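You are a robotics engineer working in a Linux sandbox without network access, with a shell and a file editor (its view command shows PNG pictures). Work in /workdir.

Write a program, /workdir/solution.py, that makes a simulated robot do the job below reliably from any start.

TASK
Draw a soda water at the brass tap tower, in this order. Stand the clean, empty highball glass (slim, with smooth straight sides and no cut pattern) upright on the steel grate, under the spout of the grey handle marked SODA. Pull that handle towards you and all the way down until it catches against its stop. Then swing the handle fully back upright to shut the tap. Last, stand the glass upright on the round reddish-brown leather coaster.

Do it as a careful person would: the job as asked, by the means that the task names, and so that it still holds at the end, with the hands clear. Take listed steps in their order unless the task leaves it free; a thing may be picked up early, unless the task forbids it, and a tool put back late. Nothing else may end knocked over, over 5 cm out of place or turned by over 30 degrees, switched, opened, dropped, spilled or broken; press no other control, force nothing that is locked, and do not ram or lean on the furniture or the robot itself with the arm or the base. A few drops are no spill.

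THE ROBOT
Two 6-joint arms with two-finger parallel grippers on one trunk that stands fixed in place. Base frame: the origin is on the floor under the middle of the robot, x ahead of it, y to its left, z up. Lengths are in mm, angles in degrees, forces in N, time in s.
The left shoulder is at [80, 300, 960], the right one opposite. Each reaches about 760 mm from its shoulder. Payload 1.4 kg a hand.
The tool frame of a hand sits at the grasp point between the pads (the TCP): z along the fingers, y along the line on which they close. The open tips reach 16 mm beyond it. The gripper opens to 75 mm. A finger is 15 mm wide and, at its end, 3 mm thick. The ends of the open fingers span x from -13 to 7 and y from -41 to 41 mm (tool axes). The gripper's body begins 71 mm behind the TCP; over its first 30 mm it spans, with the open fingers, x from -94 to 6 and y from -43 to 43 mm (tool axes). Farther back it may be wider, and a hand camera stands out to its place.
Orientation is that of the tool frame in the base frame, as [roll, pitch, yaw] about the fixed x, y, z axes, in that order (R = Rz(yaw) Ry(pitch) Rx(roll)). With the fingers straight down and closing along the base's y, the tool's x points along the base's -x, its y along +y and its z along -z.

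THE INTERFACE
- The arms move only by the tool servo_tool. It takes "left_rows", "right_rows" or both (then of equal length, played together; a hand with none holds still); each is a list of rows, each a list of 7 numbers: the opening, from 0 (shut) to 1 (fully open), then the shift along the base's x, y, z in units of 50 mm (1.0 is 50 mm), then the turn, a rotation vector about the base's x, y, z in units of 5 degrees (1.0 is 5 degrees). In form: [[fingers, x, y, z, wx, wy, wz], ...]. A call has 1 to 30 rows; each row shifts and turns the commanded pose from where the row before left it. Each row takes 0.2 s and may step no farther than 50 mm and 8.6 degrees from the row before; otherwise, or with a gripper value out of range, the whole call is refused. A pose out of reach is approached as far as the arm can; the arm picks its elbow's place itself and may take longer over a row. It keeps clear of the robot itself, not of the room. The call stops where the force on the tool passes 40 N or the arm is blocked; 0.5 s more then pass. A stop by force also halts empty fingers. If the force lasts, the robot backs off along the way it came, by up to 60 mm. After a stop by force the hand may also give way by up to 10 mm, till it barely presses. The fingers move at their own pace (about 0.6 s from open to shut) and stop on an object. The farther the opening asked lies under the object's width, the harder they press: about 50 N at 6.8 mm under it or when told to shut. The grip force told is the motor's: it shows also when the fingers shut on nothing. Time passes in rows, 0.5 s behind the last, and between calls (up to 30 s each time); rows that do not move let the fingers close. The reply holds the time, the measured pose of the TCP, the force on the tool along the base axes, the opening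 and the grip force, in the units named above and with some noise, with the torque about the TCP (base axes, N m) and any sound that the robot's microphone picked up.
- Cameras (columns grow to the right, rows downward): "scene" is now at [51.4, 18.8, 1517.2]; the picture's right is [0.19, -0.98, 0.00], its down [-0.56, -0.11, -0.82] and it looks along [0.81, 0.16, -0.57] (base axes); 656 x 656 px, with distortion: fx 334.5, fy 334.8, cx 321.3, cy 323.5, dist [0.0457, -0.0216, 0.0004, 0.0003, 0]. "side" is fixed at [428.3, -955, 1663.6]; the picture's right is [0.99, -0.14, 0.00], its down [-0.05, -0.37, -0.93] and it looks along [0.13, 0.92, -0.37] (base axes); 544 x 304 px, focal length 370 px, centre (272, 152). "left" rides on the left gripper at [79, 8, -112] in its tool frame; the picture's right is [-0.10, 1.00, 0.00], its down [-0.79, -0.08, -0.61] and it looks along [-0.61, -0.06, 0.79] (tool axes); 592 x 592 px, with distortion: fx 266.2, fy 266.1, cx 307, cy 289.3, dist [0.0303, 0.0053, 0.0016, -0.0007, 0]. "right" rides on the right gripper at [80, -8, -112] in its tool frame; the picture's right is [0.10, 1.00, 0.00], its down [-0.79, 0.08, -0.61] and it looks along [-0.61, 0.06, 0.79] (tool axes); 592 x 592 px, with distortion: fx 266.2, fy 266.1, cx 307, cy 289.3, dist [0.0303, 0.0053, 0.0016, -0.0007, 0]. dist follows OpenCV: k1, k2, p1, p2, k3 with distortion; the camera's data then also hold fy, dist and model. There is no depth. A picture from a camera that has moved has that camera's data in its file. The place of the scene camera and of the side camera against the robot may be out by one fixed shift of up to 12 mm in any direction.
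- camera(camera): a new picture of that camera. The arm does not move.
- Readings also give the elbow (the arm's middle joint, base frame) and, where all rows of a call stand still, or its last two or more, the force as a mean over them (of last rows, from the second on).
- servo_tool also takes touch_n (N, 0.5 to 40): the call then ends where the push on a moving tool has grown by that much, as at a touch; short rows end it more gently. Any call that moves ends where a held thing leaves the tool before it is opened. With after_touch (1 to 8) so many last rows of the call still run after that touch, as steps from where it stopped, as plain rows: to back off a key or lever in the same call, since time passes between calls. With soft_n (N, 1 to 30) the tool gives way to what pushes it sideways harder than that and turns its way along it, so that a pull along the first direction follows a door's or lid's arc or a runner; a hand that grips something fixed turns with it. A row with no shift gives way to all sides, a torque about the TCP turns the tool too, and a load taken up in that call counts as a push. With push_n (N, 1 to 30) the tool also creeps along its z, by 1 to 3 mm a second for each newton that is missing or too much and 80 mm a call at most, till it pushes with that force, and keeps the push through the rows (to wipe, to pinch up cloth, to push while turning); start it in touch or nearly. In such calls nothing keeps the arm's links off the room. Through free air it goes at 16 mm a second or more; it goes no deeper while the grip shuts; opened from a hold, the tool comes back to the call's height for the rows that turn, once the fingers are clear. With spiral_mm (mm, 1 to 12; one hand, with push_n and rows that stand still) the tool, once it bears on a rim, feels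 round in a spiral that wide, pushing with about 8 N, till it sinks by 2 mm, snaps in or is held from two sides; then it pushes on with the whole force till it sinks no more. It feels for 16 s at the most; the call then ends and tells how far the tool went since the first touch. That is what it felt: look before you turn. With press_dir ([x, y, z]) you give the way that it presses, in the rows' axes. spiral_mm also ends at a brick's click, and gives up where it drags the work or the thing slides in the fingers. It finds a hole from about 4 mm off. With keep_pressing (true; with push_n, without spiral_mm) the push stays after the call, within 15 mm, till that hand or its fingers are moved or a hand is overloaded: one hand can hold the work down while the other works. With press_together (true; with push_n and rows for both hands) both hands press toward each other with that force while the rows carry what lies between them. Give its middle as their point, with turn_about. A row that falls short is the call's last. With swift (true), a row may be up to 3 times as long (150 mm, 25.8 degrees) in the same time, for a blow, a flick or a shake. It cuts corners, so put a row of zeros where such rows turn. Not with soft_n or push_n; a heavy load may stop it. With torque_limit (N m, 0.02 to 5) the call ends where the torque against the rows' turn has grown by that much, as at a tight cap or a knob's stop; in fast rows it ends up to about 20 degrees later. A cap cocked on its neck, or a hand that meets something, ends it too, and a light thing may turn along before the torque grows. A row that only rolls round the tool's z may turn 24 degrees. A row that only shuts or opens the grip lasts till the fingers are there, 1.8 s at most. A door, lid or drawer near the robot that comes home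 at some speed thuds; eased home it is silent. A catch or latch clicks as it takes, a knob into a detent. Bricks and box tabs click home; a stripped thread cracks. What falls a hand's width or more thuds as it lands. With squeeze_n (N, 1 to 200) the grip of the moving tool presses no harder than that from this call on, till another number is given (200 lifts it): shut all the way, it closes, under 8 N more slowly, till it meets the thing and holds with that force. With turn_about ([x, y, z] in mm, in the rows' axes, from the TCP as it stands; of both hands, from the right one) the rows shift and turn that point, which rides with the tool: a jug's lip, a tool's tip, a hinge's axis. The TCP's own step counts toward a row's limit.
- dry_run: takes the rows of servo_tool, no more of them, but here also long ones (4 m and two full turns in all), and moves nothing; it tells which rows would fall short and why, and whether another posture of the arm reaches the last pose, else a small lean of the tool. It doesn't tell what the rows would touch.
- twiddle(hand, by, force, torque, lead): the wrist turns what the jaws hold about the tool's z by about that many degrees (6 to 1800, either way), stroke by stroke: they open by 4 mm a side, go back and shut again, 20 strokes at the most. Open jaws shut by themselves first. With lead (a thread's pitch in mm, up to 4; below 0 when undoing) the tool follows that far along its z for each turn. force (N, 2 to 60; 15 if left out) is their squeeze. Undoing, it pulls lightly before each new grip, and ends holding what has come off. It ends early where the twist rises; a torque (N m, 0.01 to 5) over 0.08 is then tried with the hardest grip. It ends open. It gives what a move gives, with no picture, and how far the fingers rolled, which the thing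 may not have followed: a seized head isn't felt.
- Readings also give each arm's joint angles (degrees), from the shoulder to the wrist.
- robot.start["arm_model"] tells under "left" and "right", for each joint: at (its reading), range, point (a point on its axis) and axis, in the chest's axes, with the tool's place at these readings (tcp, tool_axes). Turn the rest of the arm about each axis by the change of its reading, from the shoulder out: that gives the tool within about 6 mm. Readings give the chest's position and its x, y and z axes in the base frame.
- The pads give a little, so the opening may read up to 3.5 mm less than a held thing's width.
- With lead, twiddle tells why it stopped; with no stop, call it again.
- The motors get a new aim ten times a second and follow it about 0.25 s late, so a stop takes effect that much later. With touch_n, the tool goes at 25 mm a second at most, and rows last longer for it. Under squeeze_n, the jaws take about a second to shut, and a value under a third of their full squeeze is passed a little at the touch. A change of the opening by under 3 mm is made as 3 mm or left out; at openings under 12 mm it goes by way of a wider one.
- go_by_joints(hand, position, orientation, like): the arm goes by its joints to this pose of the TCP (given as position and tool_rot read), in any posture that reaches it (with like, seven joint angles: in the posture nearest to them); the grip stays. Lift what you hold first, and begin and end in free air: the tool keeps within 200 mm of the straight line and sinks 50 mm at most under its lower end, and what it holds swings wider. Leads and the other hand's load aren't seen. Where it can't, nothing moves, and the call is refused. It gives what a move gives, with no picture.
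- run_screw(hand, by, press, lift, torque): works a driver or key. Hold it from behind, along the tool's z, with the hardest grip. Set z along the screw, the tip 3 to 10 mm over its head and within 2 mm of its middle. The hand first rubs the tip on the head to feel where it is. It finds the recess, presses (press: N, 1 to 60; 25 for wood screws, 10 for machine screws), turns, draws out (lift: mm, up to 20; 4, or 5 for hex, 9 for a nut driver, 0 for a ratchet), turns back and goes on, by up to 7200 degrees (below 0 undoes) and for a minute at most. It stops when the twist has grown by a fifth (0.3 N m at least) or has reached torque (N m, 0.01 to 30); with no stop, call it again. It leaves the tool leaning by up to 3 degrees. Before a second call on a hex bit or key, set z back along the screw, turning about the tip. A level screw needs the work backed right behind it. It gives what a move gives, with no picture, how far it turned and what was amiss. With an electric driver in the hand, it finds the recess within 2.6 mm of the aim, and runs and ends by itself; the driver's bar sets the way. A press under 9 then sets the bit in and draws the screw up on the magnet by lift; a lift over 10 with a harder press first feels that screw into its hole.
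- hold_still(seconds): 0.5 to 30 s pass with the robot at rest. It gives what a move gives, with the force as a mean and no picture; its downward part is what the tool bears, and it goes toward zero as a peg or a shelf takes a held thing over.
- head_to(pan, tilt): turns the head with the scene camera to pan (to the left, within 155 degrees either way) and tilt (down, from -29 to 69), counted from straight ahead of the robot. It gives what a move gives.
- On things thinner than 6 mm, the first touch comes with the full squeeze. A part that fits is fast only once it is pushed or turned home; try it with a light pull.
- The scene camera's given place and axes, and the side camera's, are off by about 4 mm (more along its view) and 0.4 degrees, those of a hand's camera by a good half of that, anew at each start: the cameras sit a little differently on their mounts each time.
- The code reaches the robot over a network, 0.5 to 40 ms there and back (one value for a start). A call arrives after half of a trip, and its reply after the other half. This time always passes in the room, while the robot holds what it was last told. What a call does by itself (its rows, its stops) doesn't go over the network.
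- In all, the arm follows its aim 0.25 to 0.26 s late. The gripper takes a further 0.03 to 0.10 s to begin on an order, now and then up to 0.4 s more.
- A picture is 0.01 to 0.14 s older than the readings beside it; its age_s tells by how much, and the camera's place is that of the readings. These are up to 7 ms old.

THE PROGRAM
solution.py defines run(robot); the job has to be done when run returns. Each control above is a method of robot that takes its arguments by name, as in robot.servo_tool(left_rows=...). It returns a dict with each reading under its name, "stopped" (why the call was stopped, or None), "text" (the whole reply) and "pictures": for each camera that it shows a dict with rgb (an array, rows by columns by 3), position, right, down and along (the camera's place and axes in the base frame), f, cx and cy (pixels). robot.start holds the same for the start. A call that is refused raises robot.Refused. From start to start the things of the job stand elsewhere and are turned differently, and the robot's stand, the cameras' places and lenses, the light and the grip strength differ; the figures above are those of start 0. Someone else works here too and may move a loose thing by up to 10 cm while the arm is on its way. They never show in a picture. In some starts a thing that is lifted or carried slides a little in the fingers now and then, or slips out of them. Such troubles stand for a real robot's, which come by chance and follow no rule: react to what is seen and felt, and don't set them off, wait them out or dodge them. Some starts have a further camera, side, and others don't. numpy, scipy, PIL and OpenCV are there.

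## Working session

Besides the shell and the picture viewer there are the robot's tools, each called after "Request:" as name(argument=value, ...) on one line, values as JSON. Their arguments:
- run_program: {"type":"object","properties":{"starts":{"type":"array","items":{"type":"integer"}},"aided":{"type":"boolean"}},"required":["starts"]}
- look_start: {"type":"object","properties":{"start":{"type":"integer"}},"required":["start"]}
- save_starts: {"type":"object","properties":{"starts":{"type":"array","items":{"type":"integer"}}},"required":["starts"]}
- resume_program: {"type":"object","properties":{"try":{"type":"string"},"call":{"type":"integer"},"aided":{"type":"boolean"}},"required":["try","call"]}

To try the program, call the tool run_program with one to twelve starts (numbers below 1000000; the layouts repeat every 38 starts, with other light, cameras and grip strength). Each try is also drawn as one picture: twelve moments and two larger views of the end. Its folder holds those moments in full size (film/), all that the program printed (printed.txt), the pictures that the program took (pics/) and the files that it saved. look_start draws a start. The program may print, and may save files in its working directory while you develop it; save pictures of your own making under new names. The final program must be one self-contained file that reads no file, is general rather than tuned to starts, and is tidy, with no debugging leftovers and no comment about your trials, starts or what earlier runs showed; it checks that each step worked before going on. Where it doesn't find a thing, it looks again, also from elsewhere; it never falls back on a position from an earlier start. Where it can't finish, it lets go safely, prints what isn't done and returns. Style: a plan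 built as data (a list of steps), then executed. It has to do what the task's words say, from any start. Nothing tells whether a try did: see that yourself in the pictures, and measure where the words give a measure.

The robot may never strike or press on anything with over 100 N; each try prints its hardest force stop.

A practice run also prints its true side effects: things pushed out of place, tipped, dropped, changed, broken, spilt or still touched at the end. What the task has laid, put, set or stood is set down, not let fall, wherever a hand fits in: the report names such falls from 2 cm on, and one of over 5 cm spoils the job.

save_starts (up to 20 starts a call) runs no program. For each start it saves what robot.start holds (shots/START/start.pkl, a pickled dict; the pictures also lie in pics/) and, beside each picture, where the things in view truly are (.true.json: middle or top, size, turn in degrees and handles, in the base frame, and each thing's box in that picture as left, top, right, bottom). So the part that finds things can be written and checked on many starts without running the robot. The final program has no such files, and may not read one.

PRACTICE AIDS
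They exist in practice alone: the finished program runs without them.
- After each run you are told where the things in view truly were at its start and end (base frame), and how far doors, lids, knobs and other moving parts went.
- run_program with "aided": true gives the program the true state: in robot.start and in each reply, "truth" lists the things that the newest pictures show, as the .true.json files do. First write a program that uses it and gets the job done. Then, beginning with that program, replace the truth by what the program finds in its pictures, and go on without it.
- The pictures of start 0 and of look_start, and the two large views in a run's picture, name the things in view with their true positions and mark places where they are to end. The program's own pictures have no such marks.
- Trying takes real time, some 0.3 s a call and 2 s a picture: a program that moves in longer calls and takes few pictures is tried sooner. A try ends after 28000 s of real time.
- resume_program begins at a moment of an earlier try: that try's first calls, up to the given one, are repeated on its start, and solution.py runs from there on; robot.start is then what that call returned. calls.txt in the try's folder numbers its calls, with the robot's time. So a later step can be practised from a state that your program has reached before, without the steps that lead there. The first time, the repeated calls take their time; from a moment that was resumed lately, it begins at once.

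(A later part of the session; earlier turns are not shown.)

```bash
cd /workdir; cat dev/src/5_world.py dev/src/6_planning.py
```

```text
# ---------------------------------------------------------------------------- what is believed

# The parts of the filter's state, each with its doubt at the outset.
FIRST_DOUBT = {
    "tower": (12, 12, 3),  # x, y, yaw
    "handle": (1,),  # angle from upright
    "glass": (4, 4, 0.5),  # foot, while it stands
    "coaster": (4, 4, 0.2),  # underside
    "grip": (3, 1.5, 4, 1, 4),  # the hand on the held glass, as in Grip
    "scene": (6, 6, 6, 0.4, 0.4, 0.4),  # error of the head camera's pose
}
for _hand in SIDES:
    FIRST_DOUBT.update({
        _hand + " root": (5, 5, 5, 0.6, 0.6, 0.3),  # error of the arm's seat on the trunk
        _hand + " joints": (0.6, 0.7, 0.7, 2.5, 2.5, 2.5),  # errors of the joints' readings
        _hand: (1, 1, 1, 0.3, 0.3, 0.3),  # what is left of the tool's error, in its own frame
        _hand + " mount": (2, 2, 2),  # error of the camera's seat on the hand
    })
OWNERS = np.array([name for name, doubt in FIRST_DOUBT.items() for _ in doubt])
SHAPE_DOUBT = np.diag([0.5, 0.5, 0.5, 0.12, 0.12, 0.12]) ** 2
NUDGE = (1.5, 1.5, 0)  # doubt that a standing thing gains between two looks
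FEWEST_POINTS = 12
BY_CHANCE = 0.11  # the rating that an outline gets where there is no such thing
SEEN = 0.19  # the least rating at which an outline counts as found
NEW_PLACE_HANDICAP = {"tower": 0.04, "glass": 0.03, "coaster": 0.1}

Grip = namedtuple("Grip", "pitch roll depth side height")
Match = namedtuple("Match", "rating in_sight world")


def grip_pose(grip):
    """The tool in the frame of the glass that it holds."""
    return Pose(grip[2:], heading(0, *grip[:2]))


def rate(view, camera, thing, outline, reach=0):
    rating, in_sight = view.rate(camera, outline, reach)
    return rating * (view.red_inside(camera, outline) if thing == "coaster" else 1), in_sight


def pooled(ratings):
    """One rating from those of several pictures, and how much was in sight in all."""
    in_sight = sum(share for _, share in ratings)
    evidence = sum((rating - BY_CHANCE) * share for rating, share in ratings)
    return BY_CHANCE + evidence / np.sqrt(in_sight + 0.3), in_sight


class World:
    """The places of things and the errors of the robot's senses, with their covariance."""

    def __init__(self):
        self.mean = np.zeros(len(OWNERS))
        self.covariance = np.diag(np.concatenate(list(FIRST_DOUBT.values()))) ** 2
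        self.known = frozenset()
        self.tap_offset = TAP_OFFSETS[0]
        self.holder = None
        self.joints, self.read_tools = {}, {}

    def __getitem__(self, name):
        return self.mean[OWNERS == name]

    def shifted(self, change):
        world = copy.copy(self)
        world.mean, world.covariance = self.mean + change, self.covariance.copy()
        return world

    def forgetting(self, thing):
        world = copy.copy(self)
        world.known -= {thing}
        return world

    def loosen(self, name, doubt):
        self.covariance[OWNERS == name, OWNERS == name] += np.square(doubt)

    def reset(self, name, value):
        self.mean[OWNERS == name] = value
        self.covariance[OWNERS == name] = self.covariance[:, OWNERS == name] = 0
        self.loosen(name, FIRST_DOUBT[name])
        self.known |= {name}

    def anchor(self, name):
        """Takes a part as exact, so that all else is reckoned against it."""
        part = OWNERS == name
        rows = self.covariance[part]
        self.covariance -= rows.T @ np.linalg.solve(rows[:, part] + 1e-4 * np.eye(len(rows)), rows)

    def take_reading(self, reply):
        """Notes where the arms are; the error of a reading drifts as its arm moves."""
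        for hand in SIDES:
            axes = Rotation.from_euler("xyz", reply[hand + "_tool_rot"], degrees=True).as_matrix()
            joints = np.delete(reply[hand + "_joint angles"], 2)
            travel = np.abs(joints - self.joints.get(hand, joints)).max()
            self.loosen(hand, np.sqrt(travel / 40) * np.array([1.5, 1.5, 1.5, 0.35, 0.35, 0.35]))
            self.joints[hand], self.read_tools[hand] = joints, Pose(reply[hand + "_position"], axes)

    def root_error(self, hand):
        return Pose(arm_root(hand)).moved(self[hand + " root"]) @ Pose(-arm_root(hand))

    def tool_at(self, hand, joints):
        """Where a tool truly is at some joint readings."""
        return self.root_error(hand) @ tool_of(hand, joints + self[hand + " joints"]) @ ORIGIN.moved(self[hand])

    def joints_for(self, hand, tool):
        """The joint readings at which a tool truly has the given pose."""
        tool = self.root_error(hand).inverse() @ tool @ ORIGIN.moved(self[hand]).inverse()
        return joints_of(hand, tool) - self[hand + " joints"]

    def frame(self, thing):
        """The true pose of a thing or of a hand's tool."""
        if thing in SIDES:
            return self.tool_at(thing, self.joints[thing])
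        if thing == "tower":
            x, y, yaw = self["tower"]
            return Pose((x, y, COUNTER_HEIGHT), turn(yaw * Z))
        if thing == "handle":
            return self.pivot() @ Pose((0, 0, 0), turn(-self["handle"] * Y))
        if thing == "glass" and self.holder:
            return self.frame(self.holder) @ grip_pose(self["grip"]).inverse()
        return Pose(self[thing])

    def take_glass(self, hand):
        """From now on the glass goes with the hand, whose pads have centred it."""
        tool = self.frame(hand)
        _, pitch, yaw = Rotation.from_matrix(tool.axes @ LEVEL_HAND.T).as_euler("xyz", degrees=True)
        depth, _, height = (tool.at - self["glass"]) @ turn(yaw * Z)
        self.reset("grip", Grip(pitch, 0, depth, 0, height))
        self.holder = hand

    def leave_glass(self):
        self.reset("glass", self.grounded(self.frame("glass").at))
        self.holder = None

    def pivot(self):
        return self.frame("tower") @ Pose((0, self.tap_offset, PIVOT_HEIGHT))

    def place(self, name):
        """Where the glass's foot belongs on the grate or on the coaster."""
        if name == "grate":
            return self.frame("tower")(np.array([-SPOUT_REACH, self.tap_offset, GRATE_HEIGHT]))
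        return self["coaster"] + COASTER_HEIGHT * Z

    def grounded(self, spots, radius=0.0):
        """Spots moved to the height of the highest surface within a radius of them."""
        spots = spots * (1, 1, 0) + COUNTER_HEIGHT * Z
        rise = GRATE_HEIGHT * (TRAY.distance(self.frame("tower").inverse()(spots + Z)) < radius)
        if "coaster" in self.known:
            rise = np.maximum(rise, COASTER_HEIGHT * (length(spots - self["coaster"]) < COASTER_RADIUS + radius))
        return spots + rise[..., None] * Z

    def solids(self, thing):
        if thing == "tower":
            fixed = [y for y in TAP_OFFSETS if y != self.tap_offset or "handle" not in self.known]
            return TOWER + [handle_on(np.array([0, y, PIVOT_HEIGHT])) for y in fixed]
        return [{"handle": handle_on(np.zeros(3)), "glass": GLASS, "coaster": COASTER}[thing]]

    def outline(self, thing, eye):
        if thing in SIDES:
            return fingers_outline(thing)
        if thing in ("tower", "handle"):
            return solids_outline(self.solids(thing), eye)
        return glass_outline(eye) if thing == "glass" else coaster_outline(eye)

    def camera(self, view, thing=None):
        """The true pose of a view's camera, in the base frame or in the frame of a thing."""
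        if view.name in SIDES:
            seat = self.read_tools[view.name].inverse() @ view.pose
            pose = self.frame(view.name) @ seat.shifted(self[view.name + " mount"])
        else:
            pose = view.pose.moved(self[view.name])
        return self.frame(thing).inverse() @ pose if thing else pose

    def unhidden(self, view, thing):
        """A view without the areas where the robot or the glass may stand before a thing."""
        if thing in SIDES:
            return view
        areas, camera = [], self.camera(view)
        for hand in SIDES:
            if hand == view.name:
                areas.append(view.to_pixels(OWN_HAND_AREA * (SIDES[hand], 1)))
                continue
            centres, radii = arm_balls(hand, self.joints[hand], self.frame(hand))
            for centre, radius in zip(camera.inverse()(centres), radii):
                if centre[2] > radius:
                    areas.append(view.project(ORIGIN, Rod(centre, 1.001 * centre, radius).corners()[:36]))
        if thing != "glass" and "glass" in self.known:
            slim = GLASS.corners() * (0.9, 0.9, 1)
            areas.append(cv2.convexHull(np.float32(view.project(self.camera(view, "glass"), slim))))
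        return view.without(areas)

    def match(self, view, thing):
        """Lays a thing's outline on a picture, near where it is believed to be."""
        view, camera = self.unhidden(view, thing), self.camera(view, thing)
        nudged = [self.shifted(step).camera(view, thing) for step in 0.01 * np.eye(len(OWNERS))]
        effect = np.array([camera.offset_to(other) for other in nudged]).T / 0.01
        prior = effect @ self.covariance @ effect.T + SHAPE_DOUBT
        world, offset = self.shifted(0), np.zeros(6)
        outline = view.visible_part(camera, self.outline(thing, camera.at))
        if len(outline.points) >= FEWEST_POINTS:
            offset = view.search(camera, outline, prior)
        whole = self.outline(thing, camera.moved(offset).at)
        outline = view.visible_part(camera.moved(offset), whole)
        if len(outline.points) < FEWEST_POINTS:
            return Match(0.0, 0.0, world)
        offset, information = view.polish(camera, outline, prior, offset)
        gain = world.covariance @ effect.T @ np.linalg.inv(prior)
        world.mean += gain @ offset
        world.covariance -= gain @ (prior - np.linalg.inv(information + np.linalg.inv(prior))) @ gain.T
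        world.covariance = (world.covariance + world.covariance.T) / 2
        return Match(*rate(view, camera.moved(offset), thing, whole), world)

    def scan(self, view, thing, spots):
        """Rates a thing's outline at many spots at once."""
        view, camera = self.unhidden(view, thing), self.camera(view)
        outline = self.outline(thing, camera.at - (spots.mean(0) if thing == "tower" else spots))
        outline = outline._replace(points=outline.points + spots[:, None])
        return rate(view, camera, thing, outline, reach=2 if thing == "tower" else 1)

    def track(self, views, thing, spot=None):
        """Matches a thing in several pictures, near its believed place or else near a spot."""
        world, ratings = self.shifted(0), []
        if spot is None:
            world.loosen(thing, NUDGE)
        else:
            world.reset(thing, spot * (1, 1, 0) if thing == "tower" else spot)
        for view in views:
            match = world.match(view, thing)
            ratings.append(match[:2])
            if match.rating > SEEN:
                world = match.world
        return Match(*pooled(ratings), world)

    def find(self, views, thing):
        """Seeks a thing anywhere in the working area."""
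        if thing == "tower":
            spots = grid((380, 860), (-400, 600), 8) + COUNTER_HEIGHT * Z
        else:
            spots = self.forgetting(thing).grounded(self.frame("tower")(grid((-250, 260), (-500, 120), 4)))
        ratings, _ = pooled([self.scan(view, thing, spots) for view in views])
        matches = [self.track(views, thing)] if thing in self.known else []
        for _ in range(4):
            spot = spots[ratings.argmax()]
            ratings[length(spots - spot) < 20] = -1
            match = self.track(views, thing, spot)
            matches.append(match._replace(rating=match.rating - NEW_PLACE_HANDICAP[thing]))
        return max(matches, key=lambda match: match.rating)

    def pick_grey_handle(self, view):
        """The soda handle's tint lies between those of the teal and the orange one."""
        faces = [np.linspace((-11, y, PIVOT_HEIGHT + 40), (-11, y, PIVOT_HEIGHT + 125), 15) for y in TAP_OFFSETS]
        warmth = np.median(view.tint(view.project(self.camera(view, "tower"), np.array(faces))), 1) @ (1, 0, -1)
        self.tap_offset = TAP_OFFSETS[np.argsort(warmth)[1]]
        self.known |= {"handle"}


# ---------------------------------------------------------------------------- choosing the moves

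# Ways to hold the glass, the best first; the later ones reach farther.
GRIPS = [Grip(pitch, 0, depth, 0, height) for pitch, depth, height in
         [(17, 8, 100), (12, 8, 106), (6, 8, 116), (0, 6, 124), (0, 0, 122), (0, -5, 120)]]
TWISTS = (0, 12, -12, 24, -24, 36, -36)  # of the hand against the arm's own direction
SHORTFALLS = (0, 4, 8)  # by which the glass may stay short of a goal at the end of the reach
STAND_OFFS = (130.0, 65.0, 0.0)  # the hand's distances from a grasp on its way in
CARRY_HEIGHT = 16.0
LEAST_GAP, AMPLE_GAP = 6.0, 22.0

Stance = namedtuple("Stance", "cost hand grip foot yaw")
Leg = namedtuple("Leg", "cost start end stops")
NO_LEG = Leg(np.inf, None, None, [])


def cheapest(options):
    return min(options, key=lambda option: option.cost)


def holding_pose(foot, yaw, grip):
    """The tool pose with which the glass is upright at the given place."""
    return Pose(foot, turn(yaw * Z)) @ grip_pose(grip)


def backed_off(tool, distance):
    """A tool pose drawn back on the level, and a little raised once it is well away."""
    return tool.shifted(-distance * unit(tool.axes[:, 2] * (1, 1, 0)) + max(distance - 70, 0) / 3 * Z)


def rest_joints(hand):
    return joints_of(hand, Pose(arm_root(hand) + (250, 0, 215), heading(-15 * SIDES[hand], 30)))


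def swung_to(hand, joints):
    """The folded arm, turned towards where it is to reach."""
    return np.r_[joints[0], rest_joints(hand)[1:]]


def posture_cost(world, hand, postures):
    """Grows as the arm comes near to something or to its full stretch; infinite if it cannot be."""
    if not all(map(within_limits, postures)):
        return np.inf
    centres, radii = zip(*(arm_balls(hand, joints, world.tool_at(hand, joints)) for joints in postures))
    centres = world.frame("tower").inverse()(np.array(centres))
    gap = min(np.min(solid.distance(centres) - radii) for solid in world.solids("tower") + SURROUNDINGS)
    stretch = max(0, 34 - min(joints[2] for joints in postures)) / 25
    return stretch + max(0, AMPLE_GAP - gap) / 10 if gap > LEAST_GAP else np.inf


def approach_cost(world, hand, tool, afterwards):
    """The cost of reaching a grasp from the rest, and of some poses that follow it."""
    poses = [backed_off(tool, distance) for distance in STAND_OFFS] + afterwards
    postures = [world.joints_for(hand, pose) for pose in poses]
    return posture_cost(world, hand, postures + list(np.linspace(swung_to(hand, postures[0]), postures[0], 6)))


def best_stance(world, hand, grip, foot):
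    """From which side a hand best holds the glass at a place."""
    best = Stance(np.inf, hand, grip, foot, 0)
    for twist in TWISTS:
        if abs(twist) / 100 < best.cost:
            yaw = bearing(foot - arm_root(hand)) + twist
            tool = holding_pose(foot, yaw, grip)
            cost = abs(twist) / 100 + approach_cost(world, hand, tool, [tool.shifted(CARRY_HEIGHT * Z)])
            best = cheapest([best, Stance(cost, hand, grip, foot, yaw)])
    return best


def best_leg(world, start, goal):
    """The way to carry the glass from a stance to a goal: straight, or bowed towards the robot."""
    if start.cost == np.inf:
        return NO_LEG
    for short in SHORTFALLS:
        foot = goal + short * unit((arm_root(start.hand) - goal) * (1, 1, 0))
        end = best_stance(world, start.hand, start.grip, foot)
        if end.cost < np.inf:
            break
    best = NO_LEG
    for bow in (0, 40, 80, 130):
        cost = start.cost + end.cost + short / 6 + bow / 200
        if cost < best.cost:
            shares = np.linspace(0, 1, int((length(foot - start.foot) + bow) / 25) + 2)
            feet = start.foot + np.outer(shares, foot - start.foot) - np.outer(np.sin(np.pi * shares), bow * X)
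            feet = world.grounded(feet, FOOT_RADIUS + 35) + CARRY_HEIGHT * Z
            stops = list(zip(feet, start.yaw + shares * (end.yaw - start.yaw)))
            postures = [world.joints_for(start.hand, holding_pose(*stop, start.grip)) for stop in stops]
            best = cheapest([best, Leg(cost + posture_cost(world, start.hand, postures), start, end, stops)])
    return best


def pick_up_stances(world, foot):
    stances = [(rank, best_stance(world, hand, grip, foot)) for hand in SIDES for rank, grip in enumerate(GRIPS)]
    return [stance._replace(cost=stance.cost + 1.5 + 0.2 * rank) for rank, stance in stances]


def level_spots(world, spots):
    """Those spots where the glass would stand on the bare counter, clear of the tray and the coaster."""
    spots = world.grounded(spots, FOOT_RADIUS + 25)
    return spots[spots[:, 2] == COUNTER_HEIGHT]


def next_leg(world, goal):
    """The carry to make now: to the goal, or to a spot from which another grip gets there."""
    if world.holder:
        glass = world.frame("glass")
        starts = [Stance(0, world.holder, Grip(*world["grip"]), glass.at, bearing(glass.axes[:, 0]))]
    else:
        starts = pick_up_stances(world, world["glass"])
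    best = cheapest(best_leg(world, start, goal) for start in starts)
    if best.cost > cheapest(starts).cost + 1.5:
        for spot in level_spots(world, world.frame("tower")(grid((-150, 0), (-290, -150), 65))):
            first = cheapest(best_leg(world, start, spot) for start in starts)
            if first.cost + 1.5 < best.cost and length(spot - first.start.foot) > 30:
                second = cheapest(best_leg(world, start, goal) for start in pick_up_stances(world, spot))
                detour = (length(spot - first.start.foot) + length(goal - spot)) / 2000
                best = cheapest([best, first._replace(cost=first.cost + second.cost + detour)])
    return best


def swung(world, tool, angle):
    """A tool pose carried round the handle's pivot, with its axes kept."""
    pivot = world.pivot()
    return Pose(pivot(turn(-angle * Y) @ pivot.inverse()(tool.at)), tool.axes)


def handle_grasp(world):
    """The hand for the handle, and its tool pose in the frame of the pivot."""
    options = []
    for hand, pitch, height in itertools.product(SIDES, (-6, -12, -18), (115, 105, 95)):
        grasp = Pose((2, 0, height), heading(0, pitch))
        tool = world.pivot() @ grasp
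        arc = [swung(world, tool, angle) for angle in np.linspace(-4, TAP_TRAVEL + 8, 5)]
        options.append((approach_cost(world, hand, tool, arc) - height / 100, hand, grasp))
    cost, hand, grasp = min(options, key=lambda option: option[0])
    return (hand, grasp) if cost < np.inf else (None, None)
```

```bash
cd /workdir; cat dev/src/7_rig.py dev/dbg.py; cat dev/ed.py dev/sm.py dev/rd.py dev/ov.py
```

```text
# ---------------------------------------------------------------------------- moving and looking

ROW_TIME, ROWS_PER_CALL = 0.2, 30
ROW_UNITS = np.array([50, 50, 50, 5, 5, 5])
FAST, STEADY, SLOW = 200.0, 80.0, 30.0  # mm per second
HAND_DRIFT = np.array([0.7, 0.7, 0.7, 0.2, 0.2, 0.2])


class Upset(Exception):
    """Something is not as expected; it is worth looking again and trying anew."""


class Unfinished(Exception):
    """A step cannot be done."""


def size(offset):
    """The larger of an offset's shift and its turn, a degree counting as 6 mm."""
    return max(length(offset[:3]), 6 * length(offset[3:]))


def paced(hand, postures, speed):
    """Resamples a chain of postures to one for each row, easing in and out."""
    tools = [tool_of(hand, joints) for joints in postures]
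    run = np.cumsum([0] + [size(a.offset_to(b)) + 1e-6 for a, b in zip(tools, tools[1:])])
    times = np.linspace(0, 1, int(1.5 * run[-1] / (speed * ROW_TIME)) + 2)[1:]
    marks = run[-1] * times ** 2 * (3 - 2 * times)
    return np.array([np.interp(marks, run, column) for column in np.transpose(postures)]).T


class Arm:
    """What an arm was last told. The command leads the arm by the joints' play and their sag."""

    def __init__(self, hand, command):
        self.hand, self.command = hand, command
        self.opening, self.play, self.load = 1.0, np.zeros(6), 0.0

    def aim(self, joints):
        return tool_of(self.hand, joints + self.play + sag(self.hand, joints, self.load))


class Rig:
    """The robot's controls, joined to the belief that they keep up to date."""

    def __init__(self, robot):
        self.robot, self.world = robot, World()
        self.note(robot.start)
        self.arms = {hand: Arm(hand, self.world.read_tools[hand]) for hand in SIDES}

    def note(self, reply):
        self.reading = reply
        self.world.take_reading(reply)

    def width(self, hand):
        return self.reading[hand + "_grip_width"]

    def send(self, hand, steps, **options):
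        arm = self.arms[hand]
        for first in range(0, len(steps), ROWS_PER_CALL):
            rows = []
            for step in steps[first:first + ROWS_PER_CALL]:
                arm.command = arm.command.moved(step)
                rows.append([arm.opening] + (step / ROW_UNITS).tolist())
            self.note(self.robot.servo_tool(**{hand + "_rows": rows}, **options))
            if self.reading["stopped"] or "out of reach" in self.reading["text"]:
                arm.command = arm.aim(self.world.joints[hand])
                raise Upset(f"the {hand} arm stopped: {self.reading['stopped'] or 'out of reach'}")

    def follow(self, hand, postures, load=None):
        """Moves through one posture a row, while the load that it allows for changes evenly."""
        arm, joints = self.arms[hand], self.world.joints[hand]
        loads = np.linspace(arm.load, arm.load if load is None else load, len(postures) + 1)[1:]
        aims = [arm.aim(joints)]
        for posture, borne in zip(postures, loads):
            arm.play = np.clip(arm.play + 3 * (posture - joints), -JOINT_PLAY, JOINT_PLAY)
            arm.load, joints = borne, posture
            aims.append(arm.aim(posture))
        self.send(hand, [a.offset_to(b) for a, b in zip(aims, aims[1:])])

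    def glide(self, hand, poses, speed, load=None):
        """Moves the tool on straight lines through true poses."""
        last, postures = self.world.frame(hand), [self.world.joints[hand]]
        for pose in poses:
            offset = last.offset_to(pose)
            shares = np.linspace(0, 1, int(size(offset) / 12) + 2)[1:]
            postures += [self.world.joints_for(hand, last.moved(share * offset)) for share in shares]
            last = pose
        self.follow(hand, paced(hand, postures, speed), load)

    def settle(self, hand, pose):
        """Takes up what the soft joints have left between the tool and a pose."""
        for _ in range(3):
            miss = self.world.frame(hand).offset_to(pose)
            if length(miss[:3]) > 2 or length(miss[3:]) > 0.8:
                self.glide(hand, [pose], STEADY)

    def travel(self, hand, *postures):
        """Moves by the joints, through free air."""
        chain = [self.world.joints[hand], *postures]
        self.follow(hand, paced(hand, np.vstack([np.linspace(a, b, 20) for a, b in zip(chain, postures)]), FAST))

    def reach_out(self, hand, tool):
        joints = self.world.joints_for(hand, tool)
        self.travel(hand, swung_to(hand, joints), joints)

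    def withdraw(self, hand):
        """Backs an open hand away from its work and folds the arm."""
        tool = self.world.frame(hand)
        room = length((tool.at - arm_root(hand))[:2]) - 260
        if room > 20:
            self.glide(hand, [backed_off(tool, min(distance, room)) for distance in STAND_OFFS[1::-1]], STEADY)
        self.travel(hand, swung_to(hand, self.world.joints[hand]), rest_joints(hand))

    def close(self, hand, squeeze):
        arm = self.arms[hand]
        arm.opening, arm.command = 0.0, arm.aim(self.world.joints[hand])
        self.send(hand, np.zeros((3, 6)), squeeze_n=squeeze)

    def relax(self, hand, rows=4):
        """Takes the lead off an arm whose hand is borne by something, so that it will not spring."""
        arm = self.arms[hand]
        arm.play, arm.load = np.zeros(6), 0.0
        self.send(hand, [arm.command.offset_to(self.world.read_tools[hand]) / rows] * rows)

    def open(self, hand):
        self.arms[hand].opening = 1.0
        self.send(hand, np.zeros((3, 6)))

    def snap(self, name):
        if name in SIDES:
            self.world.loosen(name, HAND_DRIFT)
        return View(name, self.robot.camera(camera=name)["pictures"][name])

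    def view(self, name):
        """Takes a picture and corrects the pose of its camera by the tower."""
        view = self.snap(name)
        self.sees(view, "tower")
        return view

    def accept(self, match):
        if match.rating > SEEN:
            self.world = match.world
        return match.rating > SEEN

    def sees(self, view, thing):
        return self.accept(self.world.match(view, thing))

    def finds(self, views, thing):
        return self.accept(self.world.find(views, thing))

    def turn_head(self, pan, tilt):
        self.note(self.robot.head_to(pan=float(pan), tilt=float(tilt)))
        self.world.loosen("scene", (1, 1, 1, 0.15, 0.15, 0.15))




# ======== dev logging ========
import pickle as _pk, time as _tm, traceback as _tb
np.set_printoptions(precision=1,suppress=True,linewidth=220)
_f=open('log.txt','w'); _S=dict(truth={},n=0,views=[],depth=0,rig=None)
def _L(*a): print(*a,file=_f,flush=True)
def _tr():
    g=_S['truth'].pop('highball glass',None); t=_S['truth'].pop('soda tap',None); c=_S['truth'].pop('coaster',None); o=''
    if g and (g['centre'],g['tilt'])!=_S.get('g'): o+=f" |G {g['centre'][:2]} z{g['foot_top_z'][0]} t{g['tilt']}"; _S['g']=(g['centre'],g['tilt'])
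    if c and c['centre']!=_S.get('c'): o+=f" |C {c['centre'][:2]}"; _S['c']=c['centre']
    if t and abs(t['now'])!=_S.get('t'): o+=f" |tap {t['now']} {t['pivot'][:2]}"; _S['t']=abs(t['now'])
    return o
class _Robot:
    def __init__(s,r): s.r=r; s.start=r.start; s.Refused=r.Refused
    def __getattr__(s,k):
        def call(**kw):
            r=getattr(s.r,k)(**kw); _S['n']+=1; T=r.pop('truth',None) or []
            for t in (T.get('things',[]) if isinstance(T,dict) else T): _S['truth'][t['name']]=t
            if k=='camera':
                c=kw['camera']; w=_S['rig'].world
                _S['views'].append((_S['n'],c,{a:b for a,b in r['pictures'][c].items() if a!='rgb'},{a:copy.deepcopy(b) for a,b in vars(w).items() if a!='read_tools'},{a:b for a,b in _S['rig'].reading.items() if a not in('pictures','text')},dict(_S['truth'])))
                _L(f"#{_S['n']} PIC {c}{_tr()}")
            else:
                x={a:b for a,b in r.items() if 'sound' in a or 'reach' in a or 'hear' in a}
                if x or r['stopped']: _L('   !!',r['stopped'],x)
            return r
        return call
def _wrap(cls,name,after,before=None):
    old=getattr(cls,name)
    def new(self,*a,**k):
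        if before: before(self,*a,**k)
        r=old(self,*a,**k); after and after(self,r,*a,**k); return r
    setattr(cls,name,new)
def _st(s,h): return f"F{np.array(s.reading[h+'_wrist_force']).round()} w{s.width(h)}"+(f" glass {s.world.frame('glass').at}" if s.world.holder else '')+(f" ang {s.handle_angle():.1f}" if s.tap_hand else '')
def _fol(s,r,h,P,load=None):
    e=tool_of(h,P[-1]).offset_to(s.world.read_tools[h]); _L(f"#{_S['n']} {s.reading['time_s']} {h[0]} n{len(P)} at {s.world.frame(h).at.round()} err {e[:3]} {length(e[3:]):.1f} q3 {s.world.joints[h][2]:.0f}",_st(s,h))
_wrap(Rig,'follow',_fol)
for _n in('close','relax','open'): _wrap(Rig,_n,lambda s,r,h,*a,_n=_n,**k:_L(f"#{_S['n']} {s.reading['time_s']} {h[0]} {_n} at {s.world.frame(h).at}",_st(s,h)))
def _val(w,t,v):
    if t in SIDES: return w[t+' mount']
    if t=='tower': return f"{w[t]} e {w[v.name] if v.name=='scene' else w.read_tools[v.name].offset_to(w.frame(v.name))}"
    if t=='glass' and w.holder: g=w.frame(t); return f"mid {g(72.5*Z)[:2]} z {g.at[2]:.1f} t {np.degrees(np.arccos(g.axes[2,2])):.1f} grip {w['grip']}"
    return w[t]
def _m(s,r,v,t,*a,**k):
    if not _S['depth']: _L(f"     {t} {r.rating:.2f} s{r.in_sight:.1f}",_val(r.world,t,v))
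    else: _S['sub'].append(f"{r.rating:.2f}"[1:])
_wrap(World,'match',_m)
def _b(s,*a,**k): _S['depth']+=1; _S['sub']=[]
def _t(s,r,v,t,*a,**k): _S['depth']-=1; _L(f"       try {t} {r.rating:.2f} s{r.in_sight:.1f}",r.world[t],*_S['sub'])
_wrap(World,'track',_t,_b)
_wrap(World,'find',lambda s,r,v,t:_L(f"     FIND {t} {r.rating:.2f}",r.world[t]))
for _n in('stand_glass_on','take_handle','open_tap','shut_tap','recover','let_go','set_down'): _wrap(Bartender,_n,None,lambda s,*a,_n=_n,**k:_L('==',_n,*a))
_wrap(Bartender,'pick_up',None,lambda s,st:_L('== pick',st.hand,tuple(st.grip),st.foot,round(st.yaw),round(st.cost,2)))
_wrap(Bartender,'carry',None,lambda s,l,p:_L('== carry',p,l.end.foot,round(l.end.yaw),round(l.cost,2)))
PLAN=[s._replace(action=getattr(Bartender,s.action.__name__)) for s in PLAN]
_wrap(Bartender,'__init__',lambda s,r,*a:_S.update(rig=s))
_run=run; _print=print
def print(*a,**k):
    _print(*a,**k)
    if 'file' not in k: _print('>>>',*a,file=_f,flush=True)
def run(robot):
    try: _run(_Robot(robot))
    finally: _pk.dump(_S['views'],open('views.pkl','wb')); _L('cpu',round(_tm.process_time()))
def sub(f,a,b,n=1):
    import glob
    p=glob.glob(f'/workdir/dev/src/{f}*')[0]; s=open(p).read(); assert s.count(a)==1 or (n==0 and a in s),(f,a,s.count(a)); open(p,'w').write(s.replace(a,b))
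"""short summary of runs"""
import sys,glob,re,numpy as np
for d in sorted(glob.glob('/workdir/runs/'+sys.argv[1])):
    L=open(d+'/log.txt').read().split('\n')
    g=[float(l.split()[1]) for l in L if l.startswith('     glass') and 'mid' not in l]; h=[float(l.split()[1]) for l in L if l.startswith('     glass') and 'mid' in l]
    F=lambda t:[float(l.split()[2]) for l in L if l.startswith('     FIND '+t)]
    hd=[float(l.split()[1]) for l in L if l.startswith('     handle') and 's0.0' not in l]
    f=max(np.linalg.norm([float(x) for x in m.split()]) for l in L for m in re.findall(r' F\[([^\]]*)\]',l))
    print(d.split('/')[-1],'picks',sum(l.startswith('== pick') for l in L),'tower',F('tower'),'glass',F('glass'),'stand',min(g+[9]),'held',min(h+[9]),'handle',min(hd+[9]),'F',round(f),[l.strip() for l in L if '!!' in l][:4])
from shape2 import *
import glob
def views(run):
    d=glob.glob(f'/workdir/runs/{run}')[0]; V=pickle.load(open(d+'/views.pkl','rb'))
    F=[f for f in sorted(glob.glob(d+'/pics/*.png'),key=lambda f:int(f.split('/')[-1].split('_')[0])) if '/000_' not in f]
    assert len(F)==len(V),(len(F),len(V))
    T={}
    for f,(n,c,meta,wv,rd,tr) in zip(F,V):
        assert c in f; T={**T,**tr}
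        yield dict(n=n,cam=c,meta=meta,wv=wv,rd=rd,T=T,fresh='highball glass' in tr,f=f,run=d.split('/')[-1])
def load(x):
    v=View(x['cam'],dict(x['meta'],rgb=cv2.imread(x['f'])[...,::-1].copy())); w=World(); w.take_reading(x['rd']); vars(w).update(copy.deepcopy(x['wv']))
    if x['cam'] in SIDES: w.loosen(x['cam'],HAND_DRIFT)
    if 'tower' in w.known:
        m=w.match(v,'tower')
        if m.rating>SEEN: w=m.world
    return v,w
import cv2,numpy as np
def overlay(w,v,box,k,things=('tower','handle','glass','coaster'),gamma=.7):
    x0,y0,x1,y1=box
    im=(255*(v.rgb[y0:y1,x0:x1,::-1]/255.)**gamma).astype(np.uint8); im=cv2.resize(im,None,fx=k,fy=k,interpolation=cv2.INTER_CUBIC if k>=1 else cv2.INTER_AREA)
    for t in things:
        if t not in w.known and t not in ('left','right'): continue
        c=w.camera(v,t); o=w.outline(t,c.at); px=v.project(c,o.points); sh=w.unhidden(v,t).shows(px)
        for p in px[sh]: cv2.circle(im,tuple(int(x) for x in np.rint(((p-[x0,y0]+.5)*k-.5)*16)),20,{'glass':(0,255,0),'coaster':(255,255,0)}.get(t,(255,0,255)),-1,cv2.LINE_AA,4)
    return im
```

```bash
cd /workdir; ls runs | tail -12; grep -v "  try " runs/012_start49/log.txt | sed -n '/== shut_tap/,$p' | cut -c1-210 | head -120
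```

```text
011_start52
011_start72
012_start43
012_start47
012_start49
012_start51
012_start52
012_start58
012_start63
012_start64
012_start73
012_start75
== shut_tap
#65 92.5 l n7 at [ 616.  176. 1349.] err [-20.4  -0.2  -2. ] 3.5 q3 37 F[-10.   0.   0.] w32.0 ang 8.1
#66 93.6 l n3 at [ 633.  177. 1350.] err [-3.9 -0.1 -1.7] 1.6 q3 32 F[-16.   2.  -1.] w32.0 ang -0.7
#67 94.4 l n1 at [ 634.  176. 1350.] err [-4.6 -0.1 -1.1] 1.4 q3 32 F[-9. -2.  5.] w31.7 ang -1.0
#68 95.1 l n1 at [ 634.  176. 1349.] err [-4.4  0.1 -1.7] 1.6 q3 31 F[-19.  -1.   0.] w31.7 ang -1.5
#69 96.7 l relax at [ 631.6  175.2 1351. ] F[ 5. -1.  8.] w31.7 ang 0.1
#70 98.0 l open at [ 637.7  174.5 1342.3] F[ 0. -1.  0.] w74.6 ang -3.5
#71 100.0 l n7 at [ 573.  173. 1342.] err [ 1.1 -0.4 -0.9] 0.7 q3 61 F[ 5. -1.  5.] w74.6
#72 PIC left
     tower 0.47 s0.2 [626.5 176.4   1.1] e [  3.1   4.  -10.5  -2.    2.2   2.8]
     handle 0.46 s1.0 [-1.1]
#73 PIC right
     tower 0.30 s0.6 [626.5 176.4   1.1] e [-3.8  2.7 13.3  0.7 -2.3 -1.2]
     handle 0.37 s0.5 [-1.1]
#74 PIC scene
     tower 0.37 s0.5 [626.5 176.4   1.1] e [1.4 0.1 3.7 0.3 0.2 0. ]
     handle 0.00 s0.0 [-1.1]
#75 104.2 l n13 at [ 446.  171. 1364.] err [-0.7  0.3  4.6] 1.0 q3 79 F[ 4. -1.  3.] w74.6
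#76 110.2 l n27 at [ 300.  302. 1168.] err [-3.4  0.6 -1.9] 0.6 q3 99 F[ 0. -2. -0.] w74.6
== stand_glass_on coaster
#77 PIC scene
     tower 0.36 s0.9 [626.5 176.4   1.1] e [ 1.6 -0.   3.8  0.3  0.2  0. ]
#78 PIC left
     tower 0.41 s0.7 [626.5 176.4   1.1] e [-7.1 -0.  -2.2 -1.7  3.2  3.5]
#79 PIC right
     tower 0.32 s0.7 [626.5 176.4   1.1] e [-4.   2.9 13.6  0.7 -2.3 -1.3]
     FIND glass 0.30 [559.5 175.3 962.7]
     FIND coaster 0.60 [616.7 -19.  950.1]
== pick left (17, 0, 8, 0, 100) [559.7 175.5 962.6] -14 1.5
#80 120.4 l n14 at [ 443.  205. 1085.] err [ 2.  -0.1  1.9] 0.4 q3 128 F[-1.  0.  3.] w74.6
#81 121.1 l n1 at [ 442.  205. 1081.] err [ 1.2  0.5 -1.5] 0.3 q3 129 F[ 4. -1.  2.] w74.6
#82 PIC left
     glass 0.26 s1.0 [558.3 175.8 962.7]
     tower 0.41 s0.5 [626.5 176.4   1.1] e [-0.7  3.9 -9.3 -1.4  2.8  3.1]
#83 122.3 l n1 at [ 441.  206. 1081.] err [-0.2  0.9 -2.8] 0.2 q3 128 F[ 3.  1. -1.] w74.6
#84 123.1 l n1 at [ 441.  206. 1083.] err [0.4 0.1 0.4] 0.0 q3 128 F[-0.  1. -3.] w74.6
#85 125.0 l n7 at [ 503.  190. 1062.] err [-1.2 -0.  -0.9] 0.4 q3 121 F[-5.  2. -2.] w74.6
#86 PIC left
     glass 0.29 s1.0 [559.9 176.  962.9]
     tower 0.42 s0.4 [626.5 176.4   1.1] e [-0.5  5.5 -8.1 -1.4  2.7  3.1]
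#87 127.5 l n7 at [ 567.  175. 1065.] err [-0.2 -0.1  1.6] 0.7 q3 107 F[-3.  1.  0.] w74.6
#88 PIC left
     glass 0.23 s0.6 [560.6 177.2 962.9]
     tower 0.39 s0.3 [626.5 176.4   1.1] e [-1.1  5.7 -7.2 -1.5  3.   3.3]
#89 128.7 l n1 at [ 569.  175. 1063.] err [0.8 0.8 0.4] 0.1 q3 107 F[-5.  1. -2.] w74.6
#90 130.3 l close at [ 568.5  175.1 1063.2] F[-3.  1. -0.] w63.4
#91 131.6 l n4 at [ 575.  176. 1106.] err [ 5.4  0.6 27.1] 5.0 q3 103 F[-1.  1. -4.] w64.3 glass [ 575.4  176.5 1005.7]
== carry coaster [616.7 -19.  954.1] -30 1.7
#92 PIC left |G [570.0, 171.0] z962.0 t0
     tower 0.42 s0.1 [626.5 176.4   1.1] e [ -0.7   4.4 -13.2  -1.5   3.2   2.9]
     glass 0.16 s0.6 mid [567.3 177.3] z 1000.2 t 2.2 grip [ 14.3  -0.4   8.3  -0.4 100.4]
#93 PIC scene
     tower 0.35 s0.6 [626.5 176.4   1.1] e [ 1.6 -0.1  3.7  0.3  0.2  0. ]
     FIND coaster 0.33 [618.9 -21.3 950.2]
#94 134.8 l n3 at [ 575.  172. 1104.] err [ 6.  -1.8 25.6] 4.2 q3 101 F[-0.  1. -0.] w63.7 glass [ 574.1  172.5 1002.9]
#95 136.1 l n3 at [ 576.  171. 1101.] err [ 6.9 -2.  23.7] 4.3 q3 101 F[-6.  2.  2.] w63.7 glass [ 575.   171.4 1000.5]
#96 137.2 l n3 at [ 576.  172. 1100.] err [ 7.3 -1.  22.9] 4.1 q3 101 F[-4.  1.  5.] w63.7 glass [575.  172.9 999.7]
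#97 139.6 l n9 at [ 567.   97. 1099.] err [13.9  2.5 21.7] 4.8 q3 98 F[-3.  4.  5.] w63.7 glass [566.9  97.3 998.1]
#98 PIC left |G [563.0, 99.0] z962.0 t0
     tower 0.15 s0.0 [626.5 176.4   1.1] e [  0.2   4.  -14.5  -1.    3.3   2.8]
     glass 0.21 s0.5 mid [552.8 101.7] z 1001.8 t 0.2 grip [12.9  0.4 15.4 -0.2 96.9]
#99 PIC scene
     tower 0.35 s0.7 [626.5 176.4   1.1] e [ 1.6 -0.2  3.7  0.3  0.2  0. ]
     FIND coaster 0.34 [618.6 -20.3 950.2]
#100 143.3 l n3 at [ 567.   90. 1098.] err [ 7.4 -2.4 24.2] 4.3 q3 102 F[ 3.  2. 10.] w63.7 glass [ 559.5   92.2 1000. ]
#101 144.4 l n3 at [ 568.   87. 1096.] err [ 7.8 -4.4 21.5] 3.7 q3 102 F[-4.  3.  9.] w63.7 glass [559.7  91.2 998.5]
#102 145.6 l n3 at [ 570.   85. 1096.] err [10.1 -6.6 20.3] 4.0 q3 102 F[-4.  3. 13.] w63.7 glass [562.2  88.  997.8]
#103 147.9 l n9 at [ 609.    7. 1080.] err [13.4 -5.9 12.7] 2.8 q3 81 F[ 0.  3. 12.] w63.7 glass [599.8  16.7 982.7]
#104 PIC left |G [591.0, 31.0] z944.0 t22
     tower 0.13 s0.0 [626.5 176.4   1.1] e [  1.8   5.4 -14.   -0.8   3.4   2.8]
     glass 0.14 s0.5 mid [600.2  13.6] z 985.1 t 5.9 grip [16.7  0.3 13.1 -0.4 94.1]
#105 PIC scene
     tower 0.34 s0.8 [626.5 176.4   1.1] e [ 1.5 -0.2  3.7  0.3  0.2  0. ]
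     FIND coaster 0.25 [618.8 -19.1 950.2]
#106 151.0 l n2 at [ 606.   12. 1078.] err [ 9.9 -0.5 13. ] 3.8 q3 86 F[ 5. -0. 15.] w63.7 glass [598.5  17.3 980.8]
#107 152.1 l n3 at [ 608.   11. 1076.] err [12.3 -2.1  9.7] 2.3 q3 83 F[ 4.  1. 15.] w63.7 glass [598.3  17.2 978.3]
#108 153.2 l n2 at [ 607.   10. 1075.] err [10.6 -2.2  8.8] 2.6 q3 84 F[ 3.  4. 16.] w63.7 glass [597.1  16.3 977.5]
   !! stopped in row 5 (left hand): the force on the tool passed its limit at 50 N (the readings are from after the stop); the commanded pose is now the measured one {}
>>> Trying again: the left arm stopped: stopped in row 5 (left hand): the force on the tool passed its limit at 50 N (the readings are from after the stop); the commanded pose is now the measured one.
== recover
#110 156.1 r relax at [ 303.8 -296.  1185.6] F[ 1. -1.  3.] w74.9 glass [604.7 -17.  955.1]
#111 157.2 r open at [ 303.8 -296.  1185.6] F[ 1. -2.  2.] w74.9 glass [604.7 -17.  955.1]
#112 158.0 r n1 at [ 305. -297. 1186.] err [-0.6  0.1 -2.8] 0.5 q3 99 F[-1. -1. -2.] w74.9 glass [604.4 -17.4 955.5]
== carry coaster [618.8 -19.1 954.2] -18 0.12
#113 PIC left |G [580.0, 11.0] z940.0 t55
     tower 0.00 s0.0 [626.5 176.4   1.1] e [  0.9   6.  -13.9  -0.5   3.4   3.1]
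     glass 0.13 s0.5 mid [611. -23.] z 959.7 t 3.7 grip [19.3  0.4 13.   0.  91.3]
#114 PIC scene
     tower 0.36 s0.9 [626.5 176.4   1.1] e [ 1.6 -0.3  3.9  0.3  0.2  0. ]
     FIND coaster 0.11 [618.8 -19.  950.2]
#115 161.2 l n2 at [ 617.  -24. 1056.] err [ -0.3   2.  -10.9] 1.4 q3 74 F[10. -8.  3.] w63.4 glass [601.2 -15.5 959.8]
#116 162.2 l n2 at [ 616.  -24. 1056.] err [ -1.8   1.1 -11.1] 1.7 q3 74 F[-2.  1. -4.] w63.4 glass [599.5 -15.2 959.3]
#117 163.2 l n2 at [ 616.  -24. 1057.] err [ -1.2   1.8 -10.4] 1.7 q3 73 F[-4.  2. -5.] w63.4 glass [599.9 -14.7 960.2]
#118 165.1 l n7 at [ 628.  -17. 1067.] err [-4.3  7.4 -0.8] 1.7 q3 67 F[-10.   8.  -6.] w63.4 glass [611.1 -12.7 970.1]
#119 PIC left |G [583.0, 11.0] z941.0 t46
     tower 0.47 s0.0 [626.5 176.4   1.1] e [  0.5   5.7 -13.7  -0.6   2.9   3. ]
     glass 0.14 s0.5 mid [608.1 -10.9] z 964.6 t 7.4 grip [  7.    0.6  17.1   0.  105.1]
#120 PIC scene
     tower 0.35 s0.9 [626.5 176.4   1.1] e [ 1.6 -0.3  3.9  0.3  0.2  0. ]
     FIND coaster 0.17 [619.2 -18.1 950.2]
#121 168.2 l n2 at [ 633.  -23. 1064.] err [-0.7  0.6  6. ] 0.6 q3 66 F[-5.  3. -0.] w63.4 glass [617.9 -17.7 967.6]
#122 168.9 l n1 at [ 635.  -24. 1065.] err [ 1.1 -0.4  6.4] 0.9 q3 67 F[-6.  3. -1.] w63.0 glass [621.3 -20.3 968.1]
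#123 169.7 l n1 at [ 634.  -26. 1065.] err [ 1.1 -1.5  5.9] 1.1 q3 67 F[-4.  3. -1.] w63.0 glass [621.3 -21.6 967.5]
#124 PIC left |G [589.0, 3.0] z941.0 t47
     tower 0.50 s0.0 [626.5 176.4   1.1] e [  0.8   5.6 -14.   -0.6   2.8   3. ]
     glass 0.17 s0.6 mid [624.8 -22.5] z 959.7 t 1.2 grip [ 13.    0.2  10.5  -0.1 105.3]
#125 PIC scene
     tower 0.36 s0.9 [626.5 176.4   1.1] e [ 1.6 -0.4  4.   0.3  0.2  0. ]
     FIND coaster 0.19 [619.2 -18.2 950.2]
#126 172.6 l n1 at [ 635.  -25. 1065.] err [ 1.3 -0.5  6.3] 1.2 q3 67 F[-1.  2.  2.] w63.0 glass [621.6 -20.6 967.5]
#127 173.4 l n1 at [ 636.  -25. 1064.] err [ 2.6 -1.1  5.1] 0.9 q3 66 F[-7.  4. -2.] w63.0 glass [622.8 -21.  967.3]
#128 174.1 l n1 at [ 635.  -26. 1064.] err [ 1.9 -1.9  5.8] 0.9 q3 66 F[ 4. -2.  1.] w63.0 glass [622.1 -21.5 966.9]
#129 175.5 l n4 at [ 636.  -25. 1065.] err [ 2.3 -0.8 12.4] 2.3 q3 68 F[ 5. -4.  4.] w63.0 glass [625.3 -21.9 967.2]
== set_down left
#130 178.0 l relax at [ 639.2  -22.9 1060.8] F[ 2. -2.  6.] w63.0 glass [624.9 -23.1 963.7]
#131 180.6 l relax at [ 642.8  -19.7 1059.1] F[-8.  5.  3.] w63.0 glass [625.8 -22.9 962.5]
#132 181.7 l open at [ 631.6  -16.6 1006.2] F[1. 0. 1.] w74.9
#133 183.7 l n7 at [571.   4. 995.] err [  1.5  -0.6 -10.9] 1.4 q3 90 F[ 4. -3.  1.] w74.9
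#134 PIC left |G [608.0, -5.0] z938.0 t89 |C [625.0, -20.0]
     glass 0.14 s0.8 [629.4 -36.2 953.9]
```

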